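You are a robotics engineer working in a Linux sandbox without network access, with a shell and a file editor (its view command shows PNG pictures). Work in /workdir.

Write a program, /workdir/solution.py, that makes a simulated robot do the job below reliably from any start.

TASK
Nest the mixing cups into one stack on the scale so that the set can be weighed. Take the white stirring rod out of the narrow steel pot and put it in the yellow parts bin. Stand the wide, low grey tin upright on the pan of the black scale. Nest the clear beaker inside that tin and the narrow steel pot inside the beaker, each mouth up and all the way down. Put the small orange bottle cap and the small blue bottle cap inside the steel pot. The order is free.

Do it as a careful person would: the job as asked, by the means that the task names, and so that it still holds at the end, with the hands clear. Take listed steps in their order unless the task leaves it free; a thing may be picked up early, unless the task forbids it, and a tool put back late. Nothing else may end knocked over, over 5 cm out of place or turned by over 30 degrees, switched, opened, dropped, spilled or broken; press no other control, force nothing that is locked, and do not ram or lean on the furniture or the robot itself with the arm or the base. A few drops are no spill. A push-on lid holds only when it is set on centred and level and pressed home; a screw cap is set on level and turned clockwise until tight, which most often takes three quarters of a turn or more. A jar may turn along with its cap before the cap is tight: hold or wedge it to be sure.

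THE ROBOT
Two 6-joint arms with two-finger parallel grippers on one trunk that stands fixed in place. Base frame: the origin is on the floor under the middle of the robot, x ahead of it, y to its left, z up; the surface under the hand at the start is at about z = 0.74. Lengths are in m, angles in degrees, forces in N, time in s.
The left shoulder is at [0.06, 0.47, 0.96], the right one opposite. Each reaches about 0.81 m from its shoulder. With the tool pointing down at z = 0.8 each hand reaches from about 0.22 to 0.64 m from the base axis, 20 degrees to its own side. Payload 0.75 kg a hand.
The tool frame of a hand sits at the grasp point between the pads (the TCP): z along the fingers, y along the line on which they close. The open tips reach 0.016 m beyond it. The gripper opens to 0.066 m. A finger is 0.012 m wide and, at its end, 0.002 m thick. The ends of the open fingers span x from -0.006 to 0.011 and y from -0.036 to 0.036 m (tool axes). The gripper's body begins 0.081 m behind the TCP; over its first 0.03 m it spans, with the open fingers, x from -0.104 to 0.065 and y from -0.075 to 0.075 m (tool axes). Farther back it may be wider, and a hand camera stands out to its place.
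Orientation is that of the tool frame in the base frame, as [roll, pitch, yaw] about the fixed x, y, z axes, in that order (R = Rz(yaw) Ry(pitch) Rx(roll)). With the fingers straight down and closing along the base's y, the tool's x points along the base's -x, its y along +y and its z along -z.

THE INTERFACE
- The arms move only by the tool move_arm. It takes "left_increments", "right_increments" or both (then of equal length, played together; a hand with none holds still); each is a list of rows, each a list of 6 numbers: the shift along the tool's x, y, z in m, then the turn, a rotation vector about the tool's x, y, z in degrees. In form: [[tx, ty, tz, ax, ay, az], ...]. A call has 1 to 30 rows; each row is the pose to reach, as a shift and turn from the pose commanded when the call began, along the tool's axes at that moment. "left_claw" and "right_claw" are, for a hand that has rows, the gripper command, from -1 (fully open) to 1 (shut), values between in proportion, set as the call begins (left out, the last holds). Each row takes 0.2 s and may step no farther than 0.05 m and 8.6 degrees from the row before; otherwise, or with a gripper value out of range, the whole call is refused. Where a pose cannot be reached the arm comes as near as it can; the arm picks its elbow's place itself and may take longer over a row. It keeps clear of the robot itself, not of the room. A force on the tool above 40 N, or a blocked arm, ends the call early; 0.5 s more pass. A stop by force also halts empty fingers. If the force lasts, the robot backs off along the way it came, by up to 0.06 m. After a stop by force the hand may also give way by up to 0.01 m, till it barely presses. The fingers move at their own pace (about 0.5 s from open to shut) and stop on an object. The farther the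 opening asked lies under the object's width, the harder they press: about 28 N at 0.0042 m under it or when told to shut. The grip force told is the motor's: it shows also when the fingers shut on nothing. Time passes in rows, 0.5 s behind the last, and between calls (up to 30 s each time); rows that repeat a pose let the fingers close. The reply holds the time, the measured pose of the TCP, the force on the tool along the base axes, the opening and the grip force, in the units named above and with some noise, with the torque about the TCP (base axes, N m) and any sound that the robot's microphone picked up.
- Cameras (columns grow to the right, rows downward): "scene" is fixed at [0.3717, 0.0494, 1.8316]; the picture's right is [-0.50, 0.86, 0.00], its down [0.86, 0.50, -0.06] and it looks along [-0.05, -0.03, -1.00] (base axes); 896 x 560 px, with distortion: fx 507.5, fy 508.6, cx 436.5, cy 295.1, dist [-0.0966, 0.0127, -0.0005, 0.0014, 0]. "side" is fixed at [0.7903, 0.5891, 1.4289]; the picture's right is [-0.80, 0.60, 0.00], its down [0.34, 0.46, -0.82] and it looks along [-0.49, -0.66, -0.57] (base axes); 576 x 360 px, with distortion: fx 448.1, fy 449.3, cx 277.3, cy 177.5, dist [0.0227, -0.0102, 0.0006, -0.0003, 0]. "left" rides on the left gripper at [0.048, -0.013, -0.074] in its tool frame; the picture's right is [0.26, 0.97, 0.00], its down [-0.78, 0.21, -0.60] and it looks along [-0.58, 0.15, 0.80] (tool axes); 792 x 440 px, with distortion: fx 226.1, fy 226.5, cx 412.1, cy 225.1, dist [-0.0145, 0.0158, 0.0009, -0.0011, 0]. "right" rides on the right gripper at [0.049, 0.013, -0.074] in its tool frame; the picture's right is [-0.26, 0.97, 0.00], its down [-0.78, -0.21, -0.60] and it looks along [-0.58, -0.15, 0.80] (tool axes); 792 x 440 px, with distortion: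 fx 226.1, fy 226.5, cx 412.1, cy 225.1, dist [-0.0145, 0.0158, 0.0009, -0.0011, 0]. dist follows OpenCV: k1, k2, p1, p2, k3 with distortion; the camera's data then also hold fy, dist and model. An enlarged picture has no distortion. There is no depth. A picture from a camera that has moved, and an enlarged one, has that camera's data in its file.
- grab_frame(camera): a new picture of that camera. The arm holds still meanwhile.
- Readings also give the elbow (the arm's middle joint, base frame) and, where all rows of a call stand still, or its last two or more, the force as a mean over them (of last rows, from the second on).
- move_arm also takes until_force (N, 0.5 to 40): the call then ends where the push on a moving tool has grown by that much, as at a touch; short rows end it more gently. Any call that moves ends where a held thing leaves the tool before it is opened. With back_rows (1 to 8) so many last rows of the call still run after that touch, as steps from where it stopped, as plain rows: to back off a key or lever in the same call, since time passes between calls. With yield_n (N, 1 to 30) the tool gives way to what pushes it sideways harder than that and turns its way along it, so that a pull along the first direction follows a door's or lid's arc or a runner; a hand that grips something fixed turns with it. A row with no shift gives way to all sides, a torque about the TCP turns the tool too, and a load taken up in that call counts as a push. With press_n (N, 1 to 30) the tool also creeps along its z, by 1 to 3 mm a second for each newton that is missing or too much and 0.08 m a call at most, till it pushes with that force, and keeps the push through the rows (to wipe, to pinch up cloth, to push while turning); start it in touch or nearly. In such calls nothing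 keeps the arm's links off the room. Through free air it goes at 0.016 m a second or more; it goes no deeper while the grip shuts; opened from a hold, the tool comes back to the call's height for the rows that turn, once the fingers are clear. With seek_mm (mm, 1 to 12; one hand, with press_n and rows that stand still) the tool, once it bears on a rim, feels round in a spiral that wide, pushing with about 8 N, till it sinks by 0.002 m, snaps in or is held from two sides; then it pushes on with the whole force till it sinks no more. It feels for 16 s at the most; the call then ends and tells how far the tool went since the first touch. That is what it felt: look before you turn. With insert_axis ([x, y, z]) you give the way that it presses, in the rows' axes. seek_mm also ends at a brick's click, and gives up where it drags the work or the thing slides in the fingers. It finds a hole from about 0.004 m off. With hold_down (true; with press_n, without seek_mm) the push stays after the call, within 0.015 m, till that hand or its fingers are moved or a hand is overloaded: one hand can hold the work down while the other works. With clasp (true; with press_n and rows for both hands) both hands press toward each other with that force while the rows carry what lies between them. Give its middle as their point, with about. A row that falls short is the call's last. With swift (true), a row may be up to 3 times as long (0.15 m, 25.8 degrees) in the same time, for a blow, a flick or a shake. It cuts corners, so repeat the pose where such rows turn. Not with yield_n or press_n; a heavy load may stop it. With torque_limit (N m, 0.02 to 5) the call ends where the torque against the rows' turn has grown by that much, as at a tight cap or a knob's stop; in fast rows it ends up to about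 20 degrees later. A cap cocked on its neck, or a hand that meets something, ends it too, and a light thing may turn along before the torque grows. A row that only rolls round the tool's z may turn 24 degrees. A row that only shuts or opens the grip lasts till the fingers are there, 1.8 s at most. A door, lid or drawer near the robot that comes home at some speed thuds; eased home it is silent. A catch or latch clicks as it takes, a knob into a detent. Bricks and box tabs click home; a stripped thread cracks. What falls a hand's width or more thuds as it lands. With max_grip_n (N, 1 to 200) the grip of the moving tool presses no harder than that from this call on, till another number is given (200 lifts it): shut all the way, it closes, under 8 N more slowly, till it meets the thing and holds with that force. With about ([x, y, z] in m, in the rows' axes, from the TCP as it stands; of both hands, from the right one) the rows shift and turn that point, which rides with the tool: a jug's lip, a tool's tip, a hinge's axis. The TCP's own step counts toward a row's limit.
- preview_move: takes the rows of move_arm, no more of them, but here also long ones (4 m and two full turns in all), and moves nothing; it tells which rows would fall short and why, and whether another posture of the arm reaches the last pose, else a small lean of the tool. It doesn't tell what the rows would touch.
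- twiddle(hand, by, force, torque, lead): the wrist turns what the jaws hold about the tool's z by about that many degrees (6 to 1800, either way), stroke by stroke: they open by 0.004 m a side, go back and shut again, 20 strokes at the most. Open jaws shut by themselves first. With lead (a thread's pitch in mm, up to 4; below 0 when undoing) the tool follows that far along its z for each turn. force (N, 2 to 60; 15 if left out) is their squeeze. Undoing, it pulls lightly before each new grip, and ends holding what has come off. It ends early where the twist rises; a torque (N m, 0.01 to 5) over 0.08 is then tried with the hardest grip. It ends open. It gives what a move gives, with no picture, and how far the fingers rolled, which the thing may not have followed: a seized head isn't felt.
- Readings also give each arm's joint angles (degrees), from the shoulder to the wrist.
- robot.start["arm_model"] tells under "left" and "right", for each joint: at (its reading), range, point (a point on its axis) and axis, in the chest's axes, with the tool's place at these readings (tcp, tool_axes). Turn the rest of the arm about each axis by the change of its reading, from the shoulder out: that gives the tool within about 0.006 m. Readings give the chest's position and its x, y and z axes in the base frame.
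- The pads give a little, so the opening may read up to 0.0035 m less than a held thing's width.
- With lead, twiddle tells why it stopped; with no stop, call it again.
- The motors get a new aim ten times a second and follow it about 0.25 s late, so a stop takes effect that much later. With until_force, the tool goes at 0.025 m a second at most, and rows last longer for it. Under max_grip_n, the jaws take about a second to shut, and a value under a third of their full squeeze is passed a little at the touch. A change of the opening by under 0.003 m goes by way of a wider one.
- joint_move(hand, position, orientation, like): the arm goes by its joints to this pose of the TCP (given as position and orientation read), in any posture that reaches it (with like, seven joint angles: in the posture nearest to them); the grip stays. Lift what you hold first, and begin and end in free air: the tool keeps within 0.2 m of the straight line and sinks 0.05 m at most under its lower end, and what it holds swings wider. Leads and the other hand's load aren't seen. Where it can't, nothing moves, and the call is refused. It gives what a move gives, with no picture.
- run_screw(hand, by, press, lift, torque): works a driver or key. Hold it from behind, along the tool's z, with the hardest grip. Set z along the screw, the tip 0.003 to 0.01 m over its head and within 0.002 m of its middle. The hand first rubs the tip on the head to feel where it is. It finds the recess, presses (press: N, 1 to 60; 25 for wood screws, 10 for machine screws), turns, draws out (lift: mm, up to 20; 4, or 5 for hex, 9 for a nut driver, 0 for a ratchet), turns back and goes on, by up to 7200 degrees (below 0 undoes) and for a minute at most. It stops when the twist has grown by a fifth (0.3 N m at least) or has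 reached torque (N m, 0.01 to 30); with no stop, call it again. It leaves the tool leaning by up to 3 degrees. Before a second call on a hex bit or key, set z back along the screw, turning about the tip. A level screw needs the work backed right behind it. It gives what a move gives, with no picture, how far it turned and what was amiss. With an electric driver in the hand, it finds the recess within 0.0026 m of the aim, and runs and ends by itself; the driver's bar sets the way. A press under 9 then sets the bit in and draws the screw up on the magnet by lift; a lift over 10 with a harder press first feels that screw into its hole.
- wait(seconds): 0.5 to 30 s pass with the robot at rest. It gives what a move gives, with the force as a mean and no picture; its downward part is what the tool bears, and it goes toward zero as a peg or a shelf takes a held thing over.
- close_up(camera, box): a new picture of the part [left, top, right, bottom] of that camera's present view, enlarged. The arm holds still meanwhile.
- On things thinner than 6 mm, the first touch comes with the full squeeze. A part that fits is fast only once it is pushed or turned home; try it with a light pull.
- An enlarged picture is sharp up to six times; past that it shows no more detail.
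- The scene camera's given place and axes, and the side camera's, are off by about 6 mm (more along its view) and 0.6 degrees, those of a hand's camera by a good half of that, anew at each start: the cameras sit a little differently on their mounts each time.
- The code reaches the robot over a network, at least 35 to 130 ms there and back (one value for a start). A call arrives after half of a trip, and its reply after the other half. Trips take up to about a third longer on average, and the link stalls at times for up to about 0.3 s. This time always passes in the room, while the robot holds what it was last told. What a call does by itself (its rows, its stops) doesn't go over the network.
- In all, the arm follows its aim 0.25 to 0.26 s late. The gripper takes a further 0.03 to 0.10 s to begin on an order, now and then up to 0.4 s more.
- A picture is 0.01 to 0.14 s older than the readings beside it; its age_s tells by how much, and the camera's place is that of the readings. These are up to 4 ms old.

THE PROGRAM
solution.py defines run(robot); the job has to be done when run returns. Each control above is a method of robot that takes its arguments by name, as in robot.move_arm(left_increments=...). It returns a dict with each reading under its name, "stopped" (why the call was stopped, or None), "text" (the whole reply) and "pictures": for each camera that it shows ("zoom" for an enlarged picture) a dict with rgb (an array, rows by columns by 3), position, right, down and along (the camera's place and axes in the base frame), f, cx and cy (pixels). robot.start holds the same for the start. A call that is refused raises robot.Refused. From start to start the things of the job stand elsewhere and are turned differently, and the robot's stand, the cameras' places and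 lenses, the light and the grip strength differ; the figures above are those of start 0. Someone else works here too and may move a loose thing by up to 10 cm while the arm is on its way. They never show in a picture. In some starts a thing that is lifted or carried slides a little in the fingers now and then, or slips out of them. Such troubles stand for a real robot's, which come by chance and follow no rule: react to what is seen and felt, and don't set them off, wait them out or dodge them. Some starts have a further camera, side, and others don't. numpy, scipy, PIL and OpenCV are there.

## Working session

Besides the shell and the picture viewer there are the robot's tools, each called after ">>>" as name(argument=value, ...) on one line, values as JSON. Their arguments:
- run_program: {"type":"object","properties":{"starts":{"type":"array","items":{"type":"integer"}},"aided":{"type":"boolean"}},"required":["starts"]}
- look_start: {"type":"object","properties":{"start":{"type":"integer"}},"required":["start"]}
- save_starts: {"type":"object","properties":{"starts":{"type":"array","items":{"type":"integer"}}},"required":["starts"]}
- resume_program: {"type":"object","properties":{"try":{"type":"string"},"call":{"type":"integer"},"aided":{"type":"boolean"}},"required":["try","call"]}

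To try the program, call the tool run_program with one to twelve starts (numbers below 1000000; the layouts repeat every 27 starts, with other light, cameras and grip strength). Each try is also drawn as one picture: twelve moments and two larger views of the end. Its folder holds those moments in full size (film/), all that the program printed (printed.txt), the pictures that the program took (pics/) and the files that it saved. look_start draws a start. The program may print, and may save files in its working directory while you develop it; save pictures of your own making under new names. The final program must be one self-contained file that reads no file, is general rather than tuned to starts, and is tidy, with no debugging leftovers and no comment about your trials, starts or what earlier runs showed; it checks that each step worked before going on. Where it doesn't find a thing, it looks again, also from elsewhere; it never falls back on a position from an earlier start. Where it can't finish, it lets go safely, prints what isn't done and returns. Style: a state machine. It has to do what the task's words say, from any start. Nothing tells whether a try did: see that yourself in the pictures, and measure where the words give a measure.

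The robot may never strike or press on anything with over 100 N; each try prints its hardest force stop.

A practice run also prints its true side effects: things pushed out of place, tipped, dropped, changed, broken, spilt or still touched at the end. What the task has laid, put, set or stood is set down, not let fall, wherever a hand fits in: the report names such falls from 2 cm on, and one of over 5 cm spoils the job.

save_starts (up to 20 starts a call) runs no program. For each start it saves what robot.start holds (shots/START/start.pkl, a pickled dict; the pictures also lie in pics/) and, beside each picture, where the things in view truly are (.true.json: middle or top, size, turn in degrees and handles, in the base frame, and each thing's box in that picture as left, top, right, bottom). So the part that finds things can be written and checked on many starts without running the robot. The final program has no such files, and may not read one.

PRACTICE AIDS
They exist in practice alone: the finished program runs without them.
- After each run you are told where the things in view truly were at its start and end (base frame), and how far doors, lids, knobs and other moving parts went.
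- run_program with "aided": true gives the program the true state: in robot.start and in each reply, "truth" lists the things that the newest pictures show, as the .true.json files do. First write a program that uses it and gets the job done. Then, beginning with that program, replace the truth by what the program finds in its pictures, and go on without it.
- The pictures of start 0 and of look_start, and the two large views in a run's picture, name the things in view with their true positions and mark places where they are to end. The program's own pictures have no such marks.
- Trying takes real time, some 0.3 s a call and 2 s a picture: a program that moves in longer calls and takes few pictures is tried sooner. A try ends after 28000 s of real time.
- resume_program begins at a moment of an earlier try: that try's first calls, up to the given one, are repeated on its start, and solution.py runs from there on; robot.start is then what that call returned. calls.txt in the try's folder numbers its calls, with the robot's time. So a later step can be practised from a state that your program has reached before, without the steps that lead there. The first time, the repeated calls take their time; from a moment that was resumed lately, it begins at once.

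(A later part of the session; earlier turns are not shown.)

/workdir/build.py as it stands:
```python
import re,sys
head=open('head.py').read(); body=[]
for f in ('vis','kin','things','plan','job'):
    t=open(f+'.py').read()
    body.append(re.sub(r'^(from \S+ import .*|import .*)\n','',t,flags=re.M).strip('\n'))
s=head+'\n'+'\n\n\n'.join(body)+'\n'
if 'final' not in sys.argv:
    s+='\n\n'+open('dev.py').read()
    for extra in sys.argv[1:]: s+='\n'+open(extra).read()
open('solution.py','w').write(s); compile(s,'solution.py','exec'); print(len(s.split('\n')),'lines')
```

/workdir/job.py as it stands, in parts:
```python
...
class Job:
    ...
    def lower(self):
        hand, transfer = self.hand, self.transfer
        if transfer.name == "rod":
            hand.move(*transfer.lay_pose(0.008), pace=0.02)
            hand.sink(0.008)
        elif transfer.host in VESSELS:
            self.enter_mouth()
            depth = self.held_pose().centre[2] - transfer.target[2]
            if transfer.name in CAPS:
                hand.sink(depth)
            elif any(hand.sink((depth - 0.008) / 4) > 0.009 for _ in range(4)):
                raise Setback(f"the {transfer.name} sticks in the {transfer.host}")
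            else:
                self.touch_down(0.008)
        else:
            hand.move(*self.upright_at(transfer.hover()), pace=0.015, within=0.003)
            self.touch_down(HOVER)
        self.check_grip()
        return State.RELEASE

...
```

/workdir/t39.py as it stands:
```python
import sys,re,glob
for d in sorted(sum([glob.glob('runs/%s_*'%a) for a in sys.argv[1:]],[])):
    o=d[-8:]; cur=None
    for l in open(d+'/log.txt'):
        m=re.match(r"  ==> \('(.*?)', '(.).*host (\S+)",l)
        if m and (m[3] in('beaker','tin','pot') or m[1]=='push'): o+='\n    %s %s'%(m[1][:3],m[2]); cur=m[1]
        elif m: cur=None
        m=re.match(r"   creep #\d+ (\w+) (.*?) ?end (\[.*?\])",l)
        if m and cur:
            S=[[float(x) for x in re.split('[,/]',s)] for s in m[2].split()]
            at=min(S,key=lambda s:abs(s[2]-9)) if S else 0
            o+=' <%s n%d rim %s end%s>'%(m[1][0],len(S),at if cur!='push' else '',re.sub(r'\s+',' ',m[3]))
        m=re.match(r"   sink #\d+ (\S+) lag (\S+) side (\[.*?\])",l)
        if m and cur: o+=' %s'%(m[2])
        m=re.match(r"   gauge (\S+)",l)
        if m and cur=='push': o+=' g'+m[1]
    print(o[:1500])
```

```bash
cd /workdir && ls runs | tail -20; d=$(ls -d runs/*040*203* 2>/dev/null | head -1); echo $d; ls $d; cat $d/printed.txt; grep -n "sink\|stick\|creep" $d/log.txt | tail -60
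```

```text
037_start196
037_start199
037_start210
037_start211
037_start215
038_start189
038_start193
038_start198
038_start203
038_start207
038_start213
039_start189
039_start198
039_start203
039_start208
039_start213
040_start189
040_start203
040_start208
040_start213
runs/040_start203
L001.jpg
L001.pkl
L002.jpg
L002.pkl
L003.jpg
L003.pkl
L004.jpg
L004.pkl
L005.jpg
L005.pkl
L006.jpg
L006.pkl
L007.jpg
L007.pkl
L008.jpg
L008.pkl
L009.jpg
L009.pkl
L010.jpg
L010.pkl
L011.jpg
L011.pkl
L012.jpg
L012.pkl
L013.jpg
L013.pkl
L014.jpg
L014.pkl
L015.jpg
L015.pkl
L016.jpg
L016.pkl
L017.jpg
L017.pkl
L018.jpg
L018.pkl
L019.jpg
L019.pkl
L020.jpg
L020.pkl
L021.jpg
L021.pkl
L022.jpg
L022.pkl
L023.jpg
L023.pkl
L024.jpg
L024.pkl
L025.jpg
L025.pkl
L026.jpg
L026.pkl
L027.jpg
L027.pkl
L028.jpg
L028.pkl
L029.jpg
L029.pkl
L030.jpg
L030.pkl
L031.jpg
L031.pkl
L032.jpg
L032.pkl
L033.jpg
L033.pkl
L034.jpg
L034.pkl
L035.jpg
L035.pkl
L036.jpg
L036.pkl
L037.jpg
L037.pkl
L038.jpg
L038.pkl
L039.jpg
L039.pkl
L040.jpg
L040.pkl
L041.jpg
L041.pkl
L042.jpg
L042.pkl
L043.jpg
L043.pkl
L044.jpg
L044.pkl
L045.jpg
L045.pkl
L046.jpg
L046.pkl
L047.jpg
L047.pkl
L048.jpg
L048.pkl
L049.jpg
L049.pkl
L050.jpg
L050.pkl
L051.jpg
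L051.pkl
L052.jpg
L052.pkl
L053.jpg
L053.pkl
L054.jpg
L054.pkl
L055.jpg
L055.pkl
L056.jpg
L056.pkl
L057.jpg
L057.pkl
L058.jpg
L058.pkl
L059.jpg
L059.pkl
L060.jpg
L060.pkl
L061.jpg
L061.pkl
L062.jpg
L062.pkl
L063.jpg
L063.pkl
L064.jpg
L064.pkl
L065.jpg
L065.pkl
L066.jpg
L066.pkl
L067.jpg
L067.pkl
L068.jpg
L068.pkl
L069.jpg
L069.pkl
L070.jpg
L070.pkl
L071.jpg
L071.pkl
L072.jpg
L072.pkl
L073.jpg
L073.pkl
L074.jpg
L074.pkl
L075.jpg
L075.pkl
L076.jpg
L076.pkl
L077.jpg
L077.pkl
L078.jpg
L078.pkl
L079.jpg
L079.pkl
L080.jpg
L080.pkl
L081.jpg
L081.pkl
L082.jpg
L082.pkl
L083.jpg
L083.pkl
L084.jpg
L084.pkl
L085.jpg
L085.pkl
L086.jpg
L086.pkl
L087.jpg
L087.pkl
L088.jpg
L088.pkl
L089.jpg
L089.pkl
L090.jpg
L090.pkl
L091.jpg
L091.pkl
L092.jpg
L092.pkl
L093.jpg
L093.pkl
L094.jpg
L094.pkl
L095.jpg
L095.pkl
L096.jpg
L096.pkl
L097.jpg
L097.pkl
L098.jpg
L098.pkl
L099.jpg
L099.pkl
L100.jpg
L100.pkl
L101.jpg
L101.pkl
L102.jpg
L102.pkl
L103.jpg
L103.pkl
L104.jpg
L104.pkl
L105.jpg
L105.pkl
L106.jpg
L106.pkl
L107.jpg
L107.pkl
L108.jpg
L108.pkl
L109.jpg
L109.pkl
L110.jpg
L110.pkl
L111.jpg
L111.pkl
L112.jpg
L112.pkl
L113.jpg
L113.pkl
L114.jpg
L114.pkl
L115.jpg
L115.pkl
L116.jpg
L116.pkl
L117.jpg
L117.pkl
L118.jpg
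L118.pkl
L119.jpg
L119.pkl
L120.jpg
L120.pkl
L121.jpg
L121.pkl
L122.jpg
L122.pkl
L123.jpg
L123.pkl
L124.jpg
L124.pkl
L125.jpg
L125.pkl
L126.jpg
L126.pkl
L127.jpg
L127.pkl
L128.jpg
L128.pkl
L129.jpg
L129.pkl
L130.jpg
L130.pkl
L131.jpg
L131.pkl
L132.jpg
L132.pkl
L133.jpg
L133.pkl
L134.jpg
L134.pkl
L135.jpg
L135.pkl
L136.jpg
L136.pkl
L137.jpg
L137.pkl
L138.jpg
L138.pkl
L139.jpg
L139.pkl
L140.jpg
L140.pkl
L141.jpg
L141.pkl
L142.jpg
L142.pkl
L143.jpg
L143.pkl
L144.jpg
L144.pkl
L145.jpg
L145.pkl
L146.jpg
L146.pkl
L147.jpg
L147.pkl
L148.jpg
L148.pkl
L149.jpg
L149.pkl
L150.jpg
L150.pkl
L151.jpg
L151.pkl
L152.jpg
L152.pkl
L153.jpg
L153.pkl
L154.jpg
L154.pkl
L155.jpg
L155.pkl
L156.jpg
L156.pkl
L157.jpg
L157.pkl
L158.jpg
L158.pkl
L159.jpg
L159.pkl
L160.jpg
L160.pkl
L161.jpg
L161.pkl
L162.jpg
L162.pkl
L163.jpg
L163.pkl
L164.jpg
L164.pkl
L165.jpg
L165.pkl
L166.jpg
L166.pkl
L167.jpg
L167.pkl
L168.jpg
L168.pkl
L169.jpg
L169.pkl
L170.jpg
L170.pkl
L171.jpg
L171.pkl
L172.jpg
L172.pkl
L173.jpg
L173.pkl
L174.jpg
L174.pkl
L175.jpg
L175.pkl
L176.jpg
L176.pkl
L177.jpg
L177.pkl
L178.jpg
L178.pkl
L179.jpg
L179.pkl
L180.jpg
L180.pkl
L181.jpg
L181.pkl
L182.jpg
L182.pkl
L183.jpg
L183.pkl
L184.jpg
L184.pkl
L185.jpg
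L185.pkl
L186.jpg
L186.pkl
L187.jpg
L187.pkl
L188.jpg
L188.pkl
L189.jpg
L189.pkl
L190.jpg
L190.pkl
L191.jpg
L191.pkl
L192.jpg
L192.pkl
L193.jpg
L193.pkl
L194.jpg
L194.pkl
L195.jpg
L195.pkl
L196.jpg
L196.pkl
L197.jpg
L197.pkl
L198.jpg
L198.pkl
L199.jpg
L199.pkl
L200.jpg
L200.pkl
L201.jpg
L201.pkl
L202.jpg
L202.pkl
L203.jpg
L203.pkl
L204.jpg
L204.pkl
L205.jpg
L205.pkl
L206.jpg
L206.pkl
L207.jpg
L207.pkl
L208.jpg
L208.pkl
L209.jpg
L209.pkl
L210.jpg
L210.pkl
L211.jpg
L211.pkl
L212.jpg
L212.pkl
L213.jpg
L213.pkl
L214.jpg
L214.pkl
L215.jpg
L215.pkl
L216.jpg
L216.pkl
L217.jpg
L217.pkl
L218.jpg
L218.pkl
L219.jpg
L219.pkl
L220.jpg
L220.pkl
L221.jpg
L221.pkl
L222.jpg
L222.pkl
L223.jpg
L223.pkl
L224.jpg
L224.pkl
L225.jpg
L225.pkl
L226.jpg
L226.pkl
L227.jpg
L227.pkl
L228.jpg
L228.pkl
L229.jpg
L229.pkl
L230.jpg
L230.pkl
L231.jpg
L231.pkl
L232.jpg
L232.pkl
L233.jpg
L233.pkl
L234.jpg
L234.pkl
L235.jpg
L235.pkl
L236.jpg
L236.pkl
L237.jpg
L237.pkl
L238.jpg
L238.pkl
L239.jpg
L239.pkl
L240.jpg
L240.pkl
L241.jpg
L241.pkl
L242.jpg
L242.pkl
L243.jpg
L243.pkl
L244.jpg
L244.pkl
L245.jpg
L245.pkl
L246.jpg
L246.pkl
L247.jpg
L247.pkl
L248.jpg
L248.pkl
L249.jpg
L249.pkl
L250.jpg
L250.pkl
L251.jpg
L251.pkl
L252.jpg
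L252.pkl
L253.jpg
L253.pkl
L254.jpg
L254.pkl
L255.jpg
L255.pkl
L256.jpg
L256.pkl
L257.jpg
L257.pkl
L258.jpg
L258.pkl
L259.jpg
L259.pkl
L260.jpg
L260.pkl
L261.jpg
L261.pkl
L262.jpg
L262.pkl
L263.jpg
L263.pkl
L264.jpg
L264.pkl
L265.jpg
L265.pkl
L266.jpg
L266.pkl
L267.jpg
L267.pkl
L268.jpg
L268.pkl
L269.jpg
L269.pkl
L270.jpg
L270.pkl
L271.jpg
L271.pkl
L272.jpg
L272.pkl
L273.jpg
L273.pkl
L274.jpg
L274.pkl
L275.jpg
L275.pkl
L276.jpg
L276.pkl
L277.jpg
L277.pkl
L278.jpg
L278.pkl
L279.jpg
L279.pkl
L280.jpg
L280.pkl
L281.jpg
L281.pkl
L282.jpg
L282.pkl
L283.jpg
L283.pkl
L284.jpg
L284.pkl
L285.jpg
L285.pkl
L286.jpg
L286.pkl
L287.jpg
L287.pkl
L288.jpg
L288.pkl
L289.jpg
L289.pkl
L290.jpg
L290.pkl
L291.jpg
L291.pkl
L292.jpg
L292.pkl
L293.jpg
L293.pkl
L294.jpg
L294.pkl
L295.jpg
L295.pkl
L296.jpg
L296.pkl
L297.jpg
L297.pkl
L298.jpg
L298.pkl
L299.jpg
L299.pkl
L300.jpg
L300.pkl
L301.jpg
L301.pkl
L302.jpg
L302.pkl
L303.jpg
L303.pkl
L304.jpg
L304.pkl
L305.jpg
L305.pkl
L306.jpg
L306.pkl
L307.jpg
L307.pkl
L308.jpg
L308.pkl
L309.jpg
L309.pkl
L310.jpg
L310.pkl
L311.jpg
L311.pkl
L312.jpg
L312.pkl
L313.jpg
L313.pkl
L314.jpg
L314.pkl
L315.jpg
L315.pkl
L316.jpg
L316.pkl
L317.jpg
L317.pkl
L318.jpg
L318.pkl
L319.jpg
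L319.pkl
L320.jpg
L320.pkl
L321.jpg
L321.pkl
L322.jpg
L322.pkl
L323.jpg
L323.pkl
L324.jpg
L324.pkl
L325.jpg
L325.pkl
L326.jpg
L326.pkl
L327.jpg
L327.pkl
L328.jpg
L328.pkl
L329.jpg
L329.pkl
L330.jpg
L330.pkl
L331.jpg
L331.pkl
L332.jpg
L332.pkl
L333.jpg
L333.pkl
L334.jpg
L334.pkl
L335.jpg
L335.pkl
L336.jpg
L336.pkl
L337.jpg
L337.pkl
L338.jpg
L338.pkl
L339.jpg
L339.pkl
L340.jpg
L340.pkl
L341.jpg
L341.pkl
L342.jpg
L342.pkl
L343.jpg
L343.pkl
L344.jpg
L344.pkl
L345.jpg
L345.pkl
L346.jpg
L346.pkl
L347.jpg
L347.pkl
L348.jpg
L348.pkl
L349.jpg
L349.pkl
L350.jpg
L350.pkl
L351.jpg
L351.pkl
L352.jpg
L352.pkl
L353.jpg
L353.pkl
L354.jpg
L354.pkl
L355.jpg
L355.pkl
L356.jpg
L356.pkl
L357.jpg
L357.pkl
L358.jpg
L358.pkl
L359.jpg
L359.pkl
L360.jpg
L360.pkl
L361.jpg
L361.pkl
L362.jpg
L362.pkl
L363.jpg
L363.pkl
L364.jpg
L364.pkl
L365.jpg
L365.pkl
L366.jpg
L366.pkl
L367.jpg
L367.pkl
L368.jpg
L368.pkl
L369.jpg
L369.pkl
L370.jpg
L370.pkl
L371.jpg
L371.pkl
L372.jpg
L372.pkl
L373.jpg
L373.pkl
L374.jpg
L374.pkl
L375.jpg
L375.pkl
L376.jpg
L376.pkl
L377.jpg
L377.pkl
L378.jpg
L378.pkl
L379.jpg
L379.pkl
L380.jpg
L380.pkl
L381.jpg
L381.pkl
L382.jpg
L382.pkl
L383.jpg
L383.pkl
L384.jpg
L384.pkl
L385.jpg
L385.pkl
L386.jpg
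L386.pkl
L387.jpg
L387.pkl
L388.jpg
L388.pkl
L389.jpg
L389.pkl
L390.jpg
L390.pkl
L391.jpg
L391.pkl
L392.jpg
L392.pkl
L393.jpg
L393.pkl
L394.jpg
L394.pkl
L395.jpg
L395.pkl
L396.jpg
L396.pkl
L397.jpg
L397.pkl
L398.jpg
L398.pkl
L399.jpg
L399.pkl
L400.jpg
L400.pkl
L401.jpg
L401.pkl
L402.jpg
L402.pkl
L403.jpg
L403.pkl
L404.jpg
L404.pkl
L405.jpg
L405.pkl
L406.jpg
L406.pkl
L407.jpg
L407.pkl
L408.jpg
L408.pkl
L409.jpg
L409.pkl
L410.jpg
L410.pkl
L411.jpg
L411.pkl
L412.jpg
L412.pkl
L413.jpg
L413.pkl
L414.jpg
L414.pkl
L415.jpg
L415.pkl
L416.jpg
L416.pkl
L417.jpg
L417.pkl
L418.jpg
L418.pkl
L419.jpg
L419.pkl
L420.jpg
L420.pkl
L421.jpg
L421.pkl
L422.jpg
L422.pkl
L423.jpg
L423.pkl
L424.jpg
L424.pkl
L425.jpg
L425.pkl
L426.jpg
L426.pkl
L427.jpg
L427.pkl
L428.jpg
L428.pkl
L429.jpg
L429.pkl
L430.jpg
L430.pkl
L431.jpg
L431.pkl
L432.jpg
L432.pkl
L433.jpg
L433.pkl
L434.jpg
L434.pkl
L435.jpg
L435.pkl
L436.jpg
L436.pkl
L437.jpg
L437.pkl
L438.jpg
L438.pkl
L439.jpg
L439.pkl
L440.jpg
L440.pkl
L441.jpg
L441.pkl
L442.jpg
L442.pkl
L443.jpg
L443.pkl
L444.jpg
L444.pkl
L445.jpg
L445.pkl
L446.jpg
L446.pkl
L447.jpg
L447.pkl
L448.jpg
L448.pkl
L449.jpg
L449.pkl
L450.jpg
L450.pkl
L451.jpg
L451.pkl
L452.jpg
L452.pkl
L453.jpg
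L453.pkl
L454.jpg
L454.pkl
L455.jpg
L455.pkl
L456.jpg
L456.pkl
L457.jpg
L457.pkl
L458.jpg
L458.pkl
L459.jpg
L459.pkl
L460.jpg
L460.pkl
L461.jpg
L461.pkl
L462.jpg
L462.pkl
calls.txt
film
film.png
log.txt
pics
printed.txt
solution.py
start.pkl
SLIP ('rod', 'bin') [358. 192. 960.]
carry: the left arm stopped: test slip
lower: the beaker sticks in the tin
Not done: the rod is not in its place (bin).
130:   sink #121 15.0 lag 4.6 side [-1.1  1.8] F [3.6, 5.6, 7.8] w 0.0037 EST mid [-14.   -0.5] TRUE mid [-17.   0.] tilt 2 z [0.764, 0.829] EST foot z 0.7674
228:   sink #214 2.0 lag 0.3 side [ 0.5 -0.2] F [0.7, -3.1, 7.7] w 0.0344 
229:   creep #225 True -0.3,-1.1,21.3/0 -0.6,-0.6,19.2/0 -0.2,-0.6,17.7/1 -0.2,-0.5,15.7/1 0.1,-0.5,13.8/1 0.1,0.1,11.5/0 0.2,0.2,9.1/0 0.4,-0.0,6.6/-0 -0.1,0.4,5.1/0 -0.0,0.1,3.2/0 0.7,-0.0,0.9/-0 end [-0.  -0.  -0.1] F [0.9, -0.8, 6.4]
230:   sink #226 4.9 lag 0.9 side [0.1 0. ] F [2.7, -2.5, 7.7] w 0.0344 
327:   sink #319 2.0 lag -0.7 side [-0.8  0.8] F [4.0, -4.9, 4.1] w 0.0348 
328:   creep #331 True -1.2,-0.1,20.3/-1 -1.0,0.2,18.8/-0 -1.5,0.9,15.8/-1 -0.8,1.2,13.8/-1 -0.6,1.2,12.8/-0 -0.4,1.0,10.3/-1 -0.1,0.4,8.5/-0 0.8,-0.2,7.2/0 0.9,-0.3,5.1/0 1.6,-1.2,4.2/1 1.6,-1.5,2.4/1 1.3,-1.5,0.8/1 end [ 1.  -1.4  0. ] F [3.1, -2.1, 8.1]
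329:   sink #332 5.0 lag 0.8 side [-0.6  0.3] F [3.2, -2.2, 6.3] w 0.0348 
367:   sink #373 15.0 lag 4.6 side [0.7 2. ] F [-1.6, -3.5, 6.9] w 0.0037 
408:   sink #414 2.0 lag -1.8 side [-0.5 -1.3] F [2.0, -2.8, 1.4] w 0.0037 EST mid [1.1 0.8] TRUE mid [0.8 1. ] tilt 0 z [0.845, 0.926] EST foot z 0.8469
409:   creep #426 True 0.4,-0.7,19.2/-2 -0.1,-0.5,18.4/-1 0.2,-1.0,18.0/1 0.1,-0.7,15.5/1 -0.1,-0.0,13.1/0 0.2,-0.1,12.1/1 -0.2,0.5,9.2/0 0.2,0.2,8.5/2 0.2,-0.1,7.4/2 0.1,0.2,4.2/1 0.2,0.0,3.8/3 0.2,0.0,2.6/4 end [ 0.5 -0.7  0.3] F [2.2, -3.5, 5.8]
410:   sink #428 10.9 lag -0.2 side [-0.4  1.2] F [1.7, -4.9, 5.8] w 0.0037 EST mid [ 0.8 -0.6] TRUE mid [0.8 0. ] tilt 1 z [0.825, 0.906] EST foot z 0.8267
411:   sink #430 10.9 lag 1.1 side [ 0.6 -1. ] F [1.7, -3.1, 6.3] w 0.0037 EST mid [0.4 0.6] TRUE mid [-0.2  1. ] tilt 1 z [0.813, 0.895] EST foot z 0.8156
412:   sink #432 10.9 lag 1.0 side [-0.3  0.5] F [1.3, -3.8, 4.3] w 0.0037 EST mid [ 1.  -0.4] TRUE mid [-0.2  0. ] tilt 1 z [0.804, 0.885] EST foot z 0.8059
413:   sink #434 10.9 lag 0.7 side [ 0.2 -0.5] F [2.2, -5.0, 4.5] w 0.0037 EST mid [0.7 0. ] TRUE mid [-0.2  0. ] tilt 1 z [0.793, 0.874] EST foot z 0.7949
414:   sink #436 13.0 lag 4.2 side [ 0.8 -1.5] F [-6.2, 11.1, 4.0] w 0.0037 EST mid [ 1.  -0.5] TRUE mid [-0.2 -1. ] tilt 1 z [0.781, 0.863] EST foot z 0.7837
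489:   sink #547 2.0 lag -1.2 side [-0.  -0.5] F [0.2, 0.0, 5.9] w 0.0200 
490:   creep #550 True 1.2,0.6,4.8/-1 1.4,-0.1,3.5/-1 1.1,-0.0,0.7/-1 end [ 0.5  0.1 -0.6] F [1.5, -0.3, 4.6]
555:   sink #637 2.0 lag -5.3 side [ 0.8 -1. ] F [10.8, -11.4, 2.9] w 0.0070 EST mid [-2.8 -1.9] TRUE mid [-4.3 -2. ] tilt 2 z [0.828, 0.926] EST foot z 0.8278
556:   creep #647 True -1.8,-3.0,15.7/-5 -2.8,-2.2,12.5/-6 -1.9,-1.8,9.9/-7 -0.9,-1.6,9.9/-5 -0.8,-0.4,6.8/-6 0.1,0.3,6.7/-4 0.6,-0.1,6.6/-2 0.1,0.2,3.6/-3 1.2,-0.4,3.5/-2 1.1,-0.0,1.5/-2 end [ 0.1  0.9 -2.5] F [9.0, -9.9, 2.4]
557:   sink #649 9.1 lag 7.1 side [ 1.  -0.4] F [2.9, -3.3, 3.4] w 0.0070 EST mid [0.1 0.8] TRUE mid [-1.3  1. ] tilt 1 z [0.807, 0.904] EST foot z 0.8064
558:   sink #651 9.1 lag 9.5 side [ 0.7 -0.5] F [3.6, -3.6, 2.8] w 0.0070 EST mid [1.2 0.3] TRUE mid [-0.3 -0. ] tilt 1 z [0.806, 0.902] EST foot z 0.8044
559:  XX Setback the beaker sticks in the tin
562:   sink #657 6.0 lag 0.1 side [0.8 0.2] F [2.3, -3.9, 4.1] w 0.0070 EST mid [-157.   -29.3] TRUE mid [-159.8  -30. ] tilt 1 z [0.751, 0.848] EST foot z 0.7508
563:   sink #659 6.0 lag 1.0 side [ 1.3 -0.1] F [1.5, -4.2, 4.6] w 0.0070 EST mid [-156.2  -29.1] TRUE mid [-158.8  -30. ] tilt 1 z [0.744, 0.841] EST foot z 0.7443
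564:   sink #661 6.0 lag 6.2 side [ 1.  -1.5] F [-0.2, -0.6, 9.6] w 0.0070 EST mid [-154.9  -29.1] TRUE mid [-157.8  -30. ] tilt 1 z [0.74, 0.836] EST foot z 0.7392
607:   sink #703 2.0 lag -3.7 side [-1.6  1.1] F [-1.4, 3.2, 2.2] w 0.0063 EST mid [ 1.3 -1.4] TRUE mid [ 0.8 -2. ] tilt 1 z [0.833, 0.929] EST foot z 0.8351
608:   creep #713 True -0.4,-0.2,17.3/-4 -1.3,-0.0,15.4/-4 -1.2,-0.5,14.9/-2 -0.9,-0.6,12.9/-2 -0.3,-1.0,12.4/-1 -0.4,-1.4,8.9/-2 -0.1,-1.5,6.9/-2 -0.5,-0.4,3.3/-4 -0.3,-0.2,1.2/-4 -0.3,0.0,0.7/-3 end [ 0.  -0.3 -0.4] F [0.8, -1.1, 2.4]
609:   sink #715 9.6 lag 2.2 side [0.6 0.2] F [3.4, -3.8, 4.6] w 0.0063 EST mid [-0.1 -0.3] TRUE mid [-1.2 -1. ] tilt 1 z [0.806, 0.904] EST foot z 0.8084
610:   sink #717 9.6 lag 2.5 side [-0.2  0.5] F [4.0, -3.6, 3.7] w 0.0063 EST mid [ 0.5 -0.1] TRUE mid [-0.2 -1. ] tilt 1 z [0.799, 0.896] EST foot z 0.8012
611:   sink #719 9.6 lag 2.9 side [-0.1  0.6] F [3.9, -4.6, 4.4] w 0.0063 EST mid [0.3 0.5] TRUE mid [-0.2 -1. ] tilt 1 z [0.79, 0.887] EST foot z 0.7919
612:   sink #721 9.6 lag 3.3 side [ 0.1 -0.3] F [4.2, -3.8, 4.1] w 0.0063 EST mid [0.3 1.1] TRUE mid [-1.2 -0. ] tilt 1 z [0.781, 0.877] EST foot z 0.7826
613:   sink #723 13.0 lag 5.7 side [ 0.7 -0.9] F [4.1, -5.3, 6.2] w 0.0063 EST mid [0.4 0.8] TRUE mid [-1.2 -1. ] tilt 1 z [0.772, 0.868] EST foot z 0.7734
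614:   sink #725 5.0 lag 10.4 side [ 1.  -0.8] F [5.4, -5.5, 9.4] w 0.0063 EST mid [ 1.2 -0.3] TRUE mid [-0.2 -2. ] tilt 0 z [0.762, 0.857] EST foot z 0.7629
```

```bash
cd /workdir && grep -n "sticks" -B3 old/v037/job.py; sed -n 548,562p runs/040_start203/log.txt | cut -c1-260; sed -n 645,655p runs/040_start203/calls.txt | cut -c1-250; for r in 035 036 037; do python t39.py $r | grep -E "^\s+(bea|pot)" | sed 's/<T.*>//' ; done | awk '{print}' | head -90
```

```text
247-            if transfer.name in CAPS:
248-                hand.sink(depth)
249-            elif any(hand.sink((depth - 0.008) / 4) > 0.007 for _ in range(4)):
250:                raise Setback(f"the {transfer.name} sticks in the {transfer.host}")
ALIGN #629 t=1048 real 2151 w 0.0070 tip [494.4  34.5 900.2] bias [ 7.1 -2.9 -5.4] skew [-3.1  2.1  1.4]
   L414 #630 measure_load Nest off [-0.4  0.2  0.1] lean [0.6 0.6] sup 0.86 seen 0.50
   L415 #631 fit tin off [ 1.4 -0.8  0.3] lean [ 1.1 -0.2] sup 0.84 seen 0.55
   L416 #633 measure_load Nest off [-0.  -0.1  0. ] lean [-0.1 -0. ] sup 0.85 seen 0.49
   L417 #634 fit tin off [-2.1 -0.1  1. ] lean [0. 0.] sup 0.83 seen 0.46
  load [ -6.   32.2 -21.7] lean [0.1 0.2] w 0.007
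LOWER #634 t=1051 real 2168 w 0.0070 tip [485.4  -3.6 900.2] bias [ 6.2 -1.8 -7. ] skew [-3.8  1.2  1.7]
   sink #637 2.0 lag -5.3 side [ 0.8 -1. ] F [10.8, -11.4, 2.9] w 0.0070 EST mid [-2.8 -1.9] TRUE mid [-4.3 -2. ] tilt 2 z [0.828, 0.926] EST foot z 0.8278
   creep #647 True -1.8,-3.0,15.7/-5 -2.8,-2.2,12.5/-6 -1.9,-1.8,9.9/-7 -0.9,-1.6,9.9/-5 -0.8,-0.4,6.8/-6 0.1,0.3,6.7/-4 0.6,-0.1,6.6/-2 0.1,0.2,3.6/-3 1.2,-0.4,3.5/-2 1.1,-0.0,1.5/-2 end [ 0.1  0.9 -2.5] F [9.0, -9.9, 2.4]
   sink #649 9.1 lag 7.1 side [ 1.  -0.4] F [2.9, -3.3, 3.4] w 0.0070 EST mid [0.1 0.8] TRUE mid [-1.3  1. ] tilt 1 z [0.807, 0.904] EST foot z 0.8064
   sink #651 9.1 lag 9.5 side [ 0.7 -0.5] F [3.6, -3.6, 2.8] w 0.0070 EST mid [1.2 0.3] TRUE mid [-0.3 -0. ] tilt 1 z [0.806, 0.902] EST foot z 0.8044
  XX Setback the beaker sticks in the tin
RECOVER #651 t=1069 real 2212 w 0.0070 tip [484.8  -3.2 869.7] bias [ 6.2 -1.8 -7. ] skew [-3.8  1.2  1.7]
   L418 #654 measure_load Nest off [ 0.4 -0.1 -0.4] lean [-0.4 -0. ] sup 0.87 seen 0.50
   sink #657 6.0 lag 0.1 side [0.8 0.2] F [2.3, -3.9, 4.1] w 0.0070 EST mid [-157.   -29.3] TRUE mid [-159.8  -30. ] tilt 1 z [0.751, 0.848] EST foot z 0.7508
645 1064.0 s move_arm
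646 1065.2 s move_arm
647 1066.4 s move_arm
648 1066.5 s grab_frame
649 1067.8 s move_arm
650 1067.9 s grab_frame
651 1069.3 s move_arm
652 1075.5 s move_arm
653 1077.3 s move_arm
654 1077.3 s close_up
655 1079.5 s move_arm
    pot l 0.5 0.9 0.4 0.5 1.2 7.5
    bea l -0.2 1.4 1.1 1.5 1.7 4.0
    pot l 1.9 2.2 3.0 2.2 3.1 4.8
    bea r 3.6 2.6 3.5 3.7 3.5 7.3
    pot l 11.1 7.5 11.0 9.7 10.7 8.7 10.2 7.4 10.3 7.9 10.5 2.3 3.3
    pot l 9.1 9.4 3.7 3.0 3.9 3.4 4.0 8.8
    bea l 5.0 4.9 5.3 4.2 5.6 8.9
    pot l 1.4 1.5 2.4 2.1 2.2 6.6
    bea r 5.2 2.9 2.1 2.1 3.3 1.2 6.6
    pot l -1.7 -0.5 -0.2 -0.9 -1.5 3.4
    bea r -1.2 -1.4 -2.1 -0.8 -0.5 2.6 7.5
    pot l 0.2 0.2 -0.6 0.3 0.4 4.1
    bea l 5.7 1.1 1.1 1.0 0.9 1.0 4.9
    pot l 0.5 -0.1 0.4 0.4 0.3 4.0
    bea r 0.6 0.9 1.0 1.2 1.2 4.2
    pot l 0.2 0.4 1.4 1.1 1.4 6.9
    bea r 5.0 1.3 1.3 0.5 1.2 0.5 4.3
    pot l 0.3 0.8 0.7 0.6 0.8 3.1
    bea l 2.9 2.4 3.5 2.9 1.7 7.1
    pot l -1.4 -1.4 -0.3 0.3 -0.7 4.4
    bea l 1.0 1.8 1.2 1.0 1.5 6.7
    pot l -0.9 -1.3 -0.7 -0.7 -1.4 2.1 6.2
    bea r 3.1 3.7 3.9 3.9 3.9 7.6
    pot l -1.8 0.0 -0.9 -0.6 -0.3 3.9
    bea r 2.7 2.1 3.5 3.3 3.4 7.3
    pot l  0.5 0.8 0.5 1.6 6.5
    bea r  -3.3 -3.3 -3.3 -3.4 5.0
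    pot l  1.1 0.2 -0.3 0.9 6.2
    bea l  1.2 2.3 2.8 2.1 3.5
    pot l  1.4 2.1 2.3 2.0 6.5
    bea r  -2.2 -2.6 -2.3 -1.9 4.7
    bea l  -1.3 -1.6 -0.9 -0.2 3.6
    pot l  -3.4 -5.2 -3.4 -4.3 5.2
    bea l  -14.1 -15.7 -10.1 -5.7 6.7
    pot l <F n12 rim [-0.4, -0.1, 8.6, 6.0] end[ 0.2 -0.5 4.1]>  -1.5 1.0 1.4 0.3 6.8
    bea r  -0.5 -1.7 -1.2 -1.7 3.8
    pot l  -16.0 -11.9 -11.2 -7.9 1.0 6.0
    bea r  -6.6 -6.2 -6.0 -5.3 2.7 7.8
    pot l  1.7 1.8 1.7 1.8 3.5
    bea l  -4.1 -4.4 -4.2 -4.3 3.7
    bea r  1.4 2.3 1.8 1.5 0.0 2.4 7.2
    bea r  2.2 2.7 1.5 2.3 3.7
    pot l  -7.5 -6.7 -6.3 -5.0 3.0
    bea r  2.0 2.0 1.2 1.3 4.6
    pot l  -0.3 0.2 -0.0 0.3 5.9
    bea r  -11.5 -12.0 -10.7 -9.2 2.9 7.8
    pot l -1.3  1.3 0.9 0.1 0.9 5.3
    bea l -0.1  -0.0 -0.6 0.3 0.2 3.2
    pot l 0.1  -0.3 -0.4 1.2 0.5 5.7
    bea r -9.7  0.5 1.1 1.2 1.7 1.9 6.6
    pot l 0.8  0.9 0.2 0.5 0.7 5.4
    bea r 0.4  0.8 0.3 1.2 1.4 4.6
    pot l -3.3  0.9 1.0 0.0 -0.3 5.7
    bea l -2.0  1.7 2.5 1.9 3.6 4.7
    pot l 1.0  0.5 0.9 0.8 1.3 4.9
    bea r -1.3  1.5 1.6 1.2 -0.8 6.0
    pot l -5.8  -0.3 2.0 1.3 -0.1 5.7
    bea l -6.6  -0.1 2.9 4.4 4.9 6.5
    pot l 0.5  2.2 1.4 1.8 3.0 6.4
    bea r -6.2  3.9 3.4 3.1 2.6 4.2
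    pot l -3.3  2.3 2.4 2.0 2.6 6.2
    bea l 0.1  1.9 2.1 3.2 3.0 4.0
    pot l -4.9  0.5 1.5 2.3 1.6 6.5
    bea r -8.3  -0.5 5.6 4.7 4.8 4.6
    pot l -0.3  0.6 -0.5 0.2 0.3 5.9
    bea r -1.6  5.7 6.0 5.9 5.8 5.6
```

```bash
cd /workdir && cat plan.py
```

```text
from things import *
from collections import Counter, namedtuple

# How a thing is gripped: the opening before, the fingers' distance from its axis, their depth under its top,
# the widths that show a good hold, and the opening that lets it go.
Grip = namedtuple("Grip", "opening wall depth widths release")
GRIPS = {
    "rod": Grip(0.04, 0.0, 0.007, (0.001, 0.014), 0.02),
    "tin": Grip(0.034, 0.043, 0.018, (0.0005, 0.008), 0.014),
    "beaker": Grip(0.034, 0.0342, 0.018, (0.0005, 0.008), 0.014),
    "pot": Grip(0.03, 0.03, 0.014, (0.0005, 0.008), 0.011),
    "nest": Grip(0.034, 0.032, 0.024, (0.002, 0.014), 0.018),
    "ledge": Grip(0.02, 0.0335, -0.0015, (0.001, 0.0054), 0.011),
    **{cap: Grip(0.056, 0.0, 0.009, (0.032, 0.039), 0.04) for cap in CAPS},
}
LIFT, HOVER = 0.017, 0.01  # how high a thing is carried over what it passes, and held over where it goes


def gripper_points(opening):
    """Points all over the underside of a gripper, from between its tips."""
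    body = [box_corners(np.linspace(*xs, 4), np.linspace(*ys, 7), [-back]) for xs, ys, back in BODY]
    hulls = finger_hulls(opening)
    blades = [hull[:4] + part * (hull[4:8] - hull[:4]) for hull in hulls[::2] for part in (0.25, 0.5, 0.75)]
    return np.vstack(body + hulls + blades)


def tilt_cost(tilt):
    return max(tilt - 12, 0) ** 2 / 100 + max(12 - tilt, 0) / 30


def ceiling(hand, place, axes):
    """The point over a place from which a hand comes down to it: as high as it easily reaches."""
    lifts = [lift for lift in np.arange(0, 1.04 - place[2], 0.01) if hand.stretch(place + lift * UP, axes) < STRETCH - 0.012]
    return place + max(lifts, default=0) * UP


class Transfer:
    """One way to take a round thing somewhere: the hand, its tilt and yaw, and the side of the wall it pinches."""

    def __init__(self, bench, name, host, target, hand, tilt, yaw, side):
        self.bench, self.name, self.host, self.target = bench, name, host, target
        self.hand, self.tilt, self.yaw, self.side = hand, tilt, math.radians(yaw), side
        self.grip, self.source = GRIPS["nest" if bench.is_nest(name) else name], bench.at[name]
        self.key, self.hides_host = (name, hand.name, yaw, side), name in VESSELS and host in VESSELS

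    def attitude(self, tip):
        return pointing(self.hand.heading(tip) + self.yaw, self.tilt)

    def pose(self, top):
        """The tool's pose when the thing's top is at a place."""
        offset = [0.6 * self.grip.depth * math.tan(math.radians(self.tilt)), self.side * self.grip.wall, -self.grip.depth]
        tip = top
        for _ in range(3):
            tip = top + about_up(self.hand.heading(tip) + self.yaw) @ offset
        return tip, self.attitude(tip)

    def pick_pose(self):
        return self.pose(self.source.centre)

    def look_pose(self):
        tip, axes = self.pose(self.source.centre + (self.grip.depth + 0.06) * UP)
        tip = tip + (0.02 + 0.001 * max(self.tilt - 20, 0)) * unit(axes[:, 0] * [1, 1, 0])
        return tip, self.attitude(tip)

    def near_pose(self):
        return self.pose(self.source.centre + (self.grip.depth + 0.015) * UP)

    def hover(self):
        """Where the thing's top is just before it goes down."""
        mouth = self.bench.mouth(self.host) if self.host else self.target[2] - HEIGHT[self.name]
        return np.r_[self.target[:2], mouth + HEIGHT[self.name] + HOVER]

    def aside(self, part):
        """A place beside the hover from which the camera looks past the thing at its host."""
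        out, across, _ = about_up(self.hand.heading(self.target) + self.yaw).T
        gap = SHAPES[self.host].radius + SHAPES[self.name].radius + 0.014
        return self.hover() - part * (self.side * gap * across + np.clip(0.0026 * (self.tilt - 8), 0, 0.065) * out)

    def stations(self):
        """The places at which the camera looks for the host: the farthest free one first, the hover last."""
        if not self.hides_host:
            return [self.hover()]
        bench, corners = self.bench, SHAPES[self.name].corners
        ignored = bench.with_contents(self.name) + [self.host]
        free = [part for part in (1, 0.85, 0.7, 0.55)
                if bench.clearance(self.aside(part) + corners, ignored) > 0.022 and bench.outside(self.aside(part)) < 0]
        return [self.aside(part) for part in free[:1] + [0.4, 0]]

    def route(self, start, end):
        """Places for the thing's top from one to another, low in case it slips: round what is tall rather than over it."""
        bench, hand, shape = self.bench, self.hand, SHAPES[self.name]
        tip, axes = self.pose(start)
        rigid = np.vstack([tip - start + gripper_points(self.grip.release) @ axes.T, shape.corners])
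        bends = level_grid(*AREA, 0.025, 0).reshape(-1, 3)
        bends = bends[(bench.outside(bends) < -shape.radius) & (hand.reach(bends) < max(hand.reach(start), hand.reach(end)))]
        bends, parts = np.vstack([(start + end) / 2, bends]), np.linspace(0, 1, 17)[:, None, None]
        ways = np.vstack([start + parts[:-1] * (bends - start), bends + parts * (end - bends)]).swapaxes(0, 1)
        turns = turn((hand.heading(start) - hand.heading(ways)).reshape(-1, 1) * UP)
        under = bench.skyline(ways.reshape(-1, 1, 3) + rigid @ turns, bench.with_contents(self.name))
        levels = (under - rigid[:, 2]).max(1).reshape(len(ways), -1)
        levels[:, 0] = start[2] - LIFT
        ways[..., 2] = LIFT + cv2.dilate(levels, np.ones((1, 3)))
        heights, steps = ways[:, 1:, 2] - shape.height - BENCH, np.linalg.norm(np.diff(ways, axis=1), axis=-1)
        way = ways[(steps * (1 + (heights / 0.035) ** 2)).sum(1).argmin()]
        straight = np.linalg.norm(np.diff(way, 2, axis=0), axis=1) < 0.0005
        return [way[0], *way[1:-1][~straight], way[-1], end]

    def stops(self):
        return [self.look_pose(), self.pick_pose(), self.pose(self.hover()), self.pose(self.target)]

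    def posture_cost(self):
        usual_side = 1 if self.hand.name == "right" else -1
        brink = self.bench.outside(self.aside(0.7) if self.hides_host else self.target) + (0.01 if self.host else 0.04)
        cramped = self.bench.outside(self.target, near_side=False) + 0.065 if self.host == "beaker" else 0
        return (tilt_cost(self.tilt) + 4 * abs(self.yaw) + 0.6 * (self.side == -usual_side)
                + 30 * max(brink, 0) + 250 * max(cramped, 0))

    def cost(self):
        """How awkward this way is: reach, posture, nearness to other things and reach over unknown ground."""
        stops = self.stops()
        spare = STRETCH - max(self.hand.stretch(*stop) for stop in stops)
        if spare < 0.004:
            return math.inf
        cost = self.posture_cost() + (max(0.03 - spare, 0) / 0.015) ** 2
        carried = self.bench.with_contents(self.name)
        for (tip, axes), opening, under in ((stops[1], self.grip.opening, self.bench.carrier(self.name, self.source.centre)),
                                            (stops[-1], self.grip.release, self.host)):
            points = tip + gripper_points(opening) @ axes.T
            around = self.bench.with_contents(under) + [self.bench.carrier(under, self.bench.at[under].centre)] if under else []
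            gap = self.bench.clearance(points, carried + around)
            cost += 400 * max(0.016 - gap, 0) if gap > -0.004 else math.inf
            unknown = self.bench.outside(points[points[:, 0] > tip[0] - 0.03], near_side=False).max()
            cost += 12 * max(unknown, 0) + 40 * max(unknown - 0.03, 0)
        return cost

    def is_possible(self):
        try:
            self.hand.path(self.hand.tip, self.hand.joints(), self.stops(), 0.06, slack=0.003)
        except Blocked:
            return False
        lowest = self.pick_pose(), self.stops()[-1]
        tip, axes = min(lowest, key=lambda pose: pose[0][0])
        return self.hand.clears_robot(tip - [0.005, 0, 0.005], axes)


class Push(Transfer):
    """One way to press the pot home in the beaker: first with spread fingers, then with one fingertip on its rim."""

    def __init__(self, bench, hand, tilt, side):
        super().__init__(bench, "beaker", None, bench.at["beaker"].centre, hand, tilt, 0, side)
        self.grip, self.key = GRIPS["ledge"], ("push", hand.name, side)

    def middle_pose(self, height, back=0.0):
        """The tool's pose with its tips so high over the beaker's rim, on its axis or short of it."""
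        tip = self.target + about_up(self.hand.heading(self.target)) @ [0.002 - back, 0, height]
        return tip, self.attitude(tip)


class RodTransfer(Transfer):
    """One way to lay the rod in the bin. It is held `offset` from its middle, and hangs down from there by `slope`."""

    END, SLOPE = 0.062, 18

    def __init__(self, bench, hand, end, offset, slope, roll, heading):
        self.bench, self.name, self.host, self.hand = bench, "rod", "bin", hand
        self.grip, self.source = GRIPS["rod"], bench.at["rod"]
        self.along, self.offset, self.roll = end * self.source.axes[:, 0], offset, roll
        self.azimuth = math.atan2(self.along[1], self.along[0])
        self.tilt = math.degrees(math.asin(self.along[2])) - slope
        self.levelness = 1 - offset * slope / (self.END * self.SLOPE)
        self.heading = heading + math.atan2(*bench.at["bin"].axes[1::-1, 0])
        self.skewness = abs(math.sin(heading))
        self.leans = bench.is_in("rod", "pot")
        self.key = "rod", hand.name, end, offset, roll

    def pick_pose(self):
        axes = pointing(self.azimuth, self.tilt, self.roll)
        return self.source.centre + self.offset * self.along + (self.grip.depth if self.leans else 0) * axes[:, 2], axes

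    def look_pose(self):
        tip, axes = self.pick_pose()
        if self.leans:
            return tip - 0.06 * unit(self.along * [1, 1, 0]) + 0.04 * UP, pointing(self.azimuth, 22, self.roll)
        return tip + 0.07 * UP, axes

    def near_pose(self):
        tip, axes = self.pick_pose()
        return tip - 0.03 * axes[:, 2], axes

    def lifted_pose(self):
        tip, axes = self.pick_pose()
        return tip + (0.021 * unit(self.along * [1, 1, 0]) + 0.095 * UP if self.leans else 0.04 * UP), axes

    def lay_pose(self, lift=0.0):
        """Upright in the bin, clear of its long walls and as deep as the gripper's body clears its rim."""
        inside = self.bench.at["bin"]
        along, across, _ = self.offset * inside.axes.T @ about_up(self.heading)[:, 0]
        return inside.points([0.9 * along, 0.48 * across, lift - 0.088]), pointing(self.heading, 0, self.roll)

    def flight(self):
        """Poses from the lifted one to over the bin; the free end swings up before it nears the bin's rim."""
        over = self.lay_pose(0.195)
        high = np.r_[self.lifted_pose()[0][:2], over[0][2]]
        return [(high, self.hand.eased(high, pointing(self.azimuth, 0, self.roll))), over, self.lay_pose(0.155)]

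    def stops(self):
        return [self.look_pose(), self.pick_pose(), self.lifted_pose(), self.lay_pose(0.155), self.lay_pose()]

    def posture_cost(self):
        yaws = [(heading + math.radians(self.roll) - self.hand.heading(tip) + np.pi) % (2 * np.pi) - np.pi
                for heading, (tip, _) in ((self.azimuth, self.pick_pose()), (self.heading, self.lay_pose()))]
        return 0.3 * abs(yaws[0]) + 0.3 * abs(yaws[1] - yaws[0]) + self.skewness + self.roll / 90 + 2 * self.levelness


class Planner:
    """Chooses the next transfer. The pot goes into the beaker on the bench, where the arms are not stretched."""

    NESTING = ("tin", *CAPS, "pot", "beaker")
    RELAY_COST = 2.5

    def __init__(self, bench, hands):
        self.bench, self.hands = bench, hands
        self.failures, self.goal = Counter(), None

    def note_failure(self, transfer):
        self.failures.update([transfer.key, self.goal])

    def is_open(self, name):
        """Whether a thing is still to be put in its place, and that is still worth a try."""
        bench = self.bench
        return name in bench.at and HOST[name] in bench.at and not bench.is_done(name) and self.failures[name] < 7

    def is_ready(self, name):
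        if name == "beaker":
            return self.bench.is_done("tin") and not self.is_open("pot")
        return name not in CAPS + ("pot",) or not self.bench.is_in("rod", "pot")

    def next(self):
        """The rod leaves the pot first; if it lies elsewhere, it waits until the bench around it is clear."""
        for self.goal in ("rod", *self.NESTING) if self.bench.is_in("rod", "pot") else (*self.NESTING, "rod"):
            transfer = self.is_open(self.goal) and self.is_ready(self.goal) and self.step_toward(self.goal)
            if transfer:
                return transfer
        return None

    def step_toward(self, name):
        bench = self.bench
        if name == "rod":
            return self.best(self.rod_ways())[1]
        if name in ("tin", "pot") and bench.is_in("beaker", "tin"):
            spots = self.spots("beaker", bench.at["tin"].centre)
            return self.best([way for spot in spots for way in self.ways("beaker", spot)])[1]
        if name == "pot" and bench.is_in("pot", "beaker"):
            return self.best([Push(bench, hand, tilt, side) for hand in self.hands
                              for tilt in range(4, 33, 2) for side in (1, -1)])[1]
        return self.round_transfer(name)

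    def price(self, way):
        return way.cost() + 1.2 * self.failures[way.key]

    def best(self, ways):
        """The cheapest way that the arm can follow, with its cost."""
        priced = sorted(((self.price(way), way) for way in ways), key=lambda pair: pair[0])
        return next((pair for pair in priced[:40] if pair[0] < 30 and pair[1].is_possible()), (math.inf, None))

    def rod_ways(self):
        """By its upper end out of the pot; by whatever part is free where it lies."""
        holds = [(1, RodTransfer.END, RodTransfer.SLOPE)]
        if not self.bench.is_in("rod", "pot"):
            holds = [(end, part * RodTransfer.END, slope) for end in (1, -1) for part in (1, 0.5, 0)
                     for slope in (RodTransfer.SLOPE, 0)]
        return [RodTransfer(self.bench, hand, *hold, roll, math.radians(half + off)) for hand in self.hands
                for hold in holds for roll in (0, 180) for half in (0, 180) for off in (-30, -15, 0, 15, 30)]

    def ways(self, name, spot=None):
        """All ways to take a thing to its host, or else to a spot of the bench."""
        host, target = (HOST[name], self.target(name)) if spot is None else (None, spot)
        return [Transfer(self.bench, name, host, target, hand, tilt, yaw, side) for hand in self.hands
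                for tilt in range(0, 41, 2) for yaw in (0, -15, 15, -30, 30) for side in ((0,) if name in CAPS else (1, -1))]

    def target(self, name):
        """Where a thing's top is when it is let go at its host."""
        top = self.bench.at[HOST[name]].centre
        if name in CAPS:
            return np.r_[top[:2], self.bench.mouth("pot") + GRIPS[name].depth - 0.007]
        if name == "pot":
            return top + SNUG_RISE * UP
        if name == "tin":
            toward = unit(sum(hand.chain.shoulder + hand.bias - top for hand in self.hands) * [1, 1, 0])
            top = top + toward * np.clip(min(hand.reach(top) for hand in self.hands) - 0.61, 0, 0.014)
        return top + (HEIGHT[name] - FLOOR_DEPTH[HOST[name]]) * UP

    def round_transfer(self, name):
        """Straight to the host, or first to a spot of the bench from which that is much easier.

        For the pot, it may be the beaker that goes to such a spot.
        """
        bench = self.bench
        cost, choice = self.best(self.ways(name))
        if cost < self.RELAY_COST + 1.5:
            return choice
        for mover, other in [("beaker", "pot"), ("pot", "beaker")] if name == "pot" else [(name, HOST[name])]:
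            for spot in self.spots(mover, bench.at[other].centre):
                ways, before = self.ways(mover, spot), dict(bench.at)
                bench.relocate(mover, spot)
                rest = min(map(self.price, self.ways(name))) + self.RELAY_COST * (2 if (name, mover) == ("pot", "pot") else 1)
                bench.at = before
                first_cost, first = self.best(ways) if rest < cost else (math.inf, None)
                if first_cost + rest < cost:
                    cost, choice = first_cost + rest, first
        return choice

    def spots(self, name, target):
        """Free places on the bench for a thing, those first that need the least reach on its way to a target."""
        bench, radius = self.bench, SHAPES[name].radius
        grid = level_grid(*AREA, 0.01, BENCH + HEIGHT[name]).reshape(-1, 3)
        gaps = np.min([bench.beyond(other, grid) - radius - (0.016 if other == "scale" else 0.03)
                       for other in bench.at if other not in bench.with_contents(name)], 0)
        grid = grid[(gaps > 0) & (bench.outside(grid) < -0.014)]

        def strain(end):
            reach = [np.maximum(hand.reach(grid), hand.reach(end)) for hand in self.hands]
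            return np.maximum(np.min(reach, 0) - 0.54, 0) ** 2

        merit = -(strain(bench.at[name].centre) + strain(target) + np.maximum(bench.outside(grid) + 0.04, 0) ** 2
                  + 0.002 * np.linalg.norm(grid - bench.at[name].centre, axis=1))
        return [grid[index] for index in best_apart(grid, merit, 6, 0.025)] if len(grid) else []
```

```bash
cd /workdir && sed -i 's|/ 4) > 0.009 for _ in range(4)|/ 4) > 0.012 for _ in range(4)|' job.py && python build.py final && python - <<'E'
import ast,re,collections
s=open('solution.py').read(); t=ast.parse(s)
names=collections.Counter(re.findall(r'[A-Za-z_]\w*',s))
for n in ast.walk(t):
    if isinstance(n,(ast.FunctionDef,ast.ClassDef)) and names[n.name]<2 and not n.name.startswith('__'): print('unused def',n.name)
for f in ast.walk(t):
    if isinstance(f,ast.FunctionDef):
        st={x.id for x in ast.walk(f) if isinstance(x,ast.Name) and isinstance(x.ctx,ast.Store)}|{a.arg for a in f.args.args}
        ld={x.id for x in ast.walk(f) if isinstance(x,ast.Name) and isinstance(x.ctx,ast.Load)}
        u=st-ld-{'_','self'}
        if u: print(f.name,f.lineno,u)
for n in t.body:
    if isinstance(n,ast.Assign):
        for x in ast.walk(n.targets[0]):
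            if isinstance(x,ast.Name) and names[x.id]<2: print('unused const',x.id)
st={x.attr for x in ast.walk(t) if isinstance(x,ast.Attribute) and isinstance(x.ctx,ast.Store)}
ld={x.attr for x in ast.walk(t) if isinstance(x,ast.Attribute) and isinstance(x.ctx,ast.Load)}
print('attrs never read',st-ld)
print('max line',max(map(len,s.split('\n'))),sum(len(l)>125 for l in s.split('\n')))
print([l for l in s.split('\n') if re.search(r'\bopen\(|truth|print\(|start \d|\brun \d|trial',l)])
E
```

```text
1896 lines
unused def approach
unused def grasp
unused def carry
unused def align
unused def seat
unused def recover
edges 235 {'eye'}
attrs never read set()
max line 136 9
['                print(f"{state.name.lower()}: {trouble}")', '        print("Not done: " + "; ".join(undone) + "." if undone else "Done: the cups are nested on the scale.")']
```

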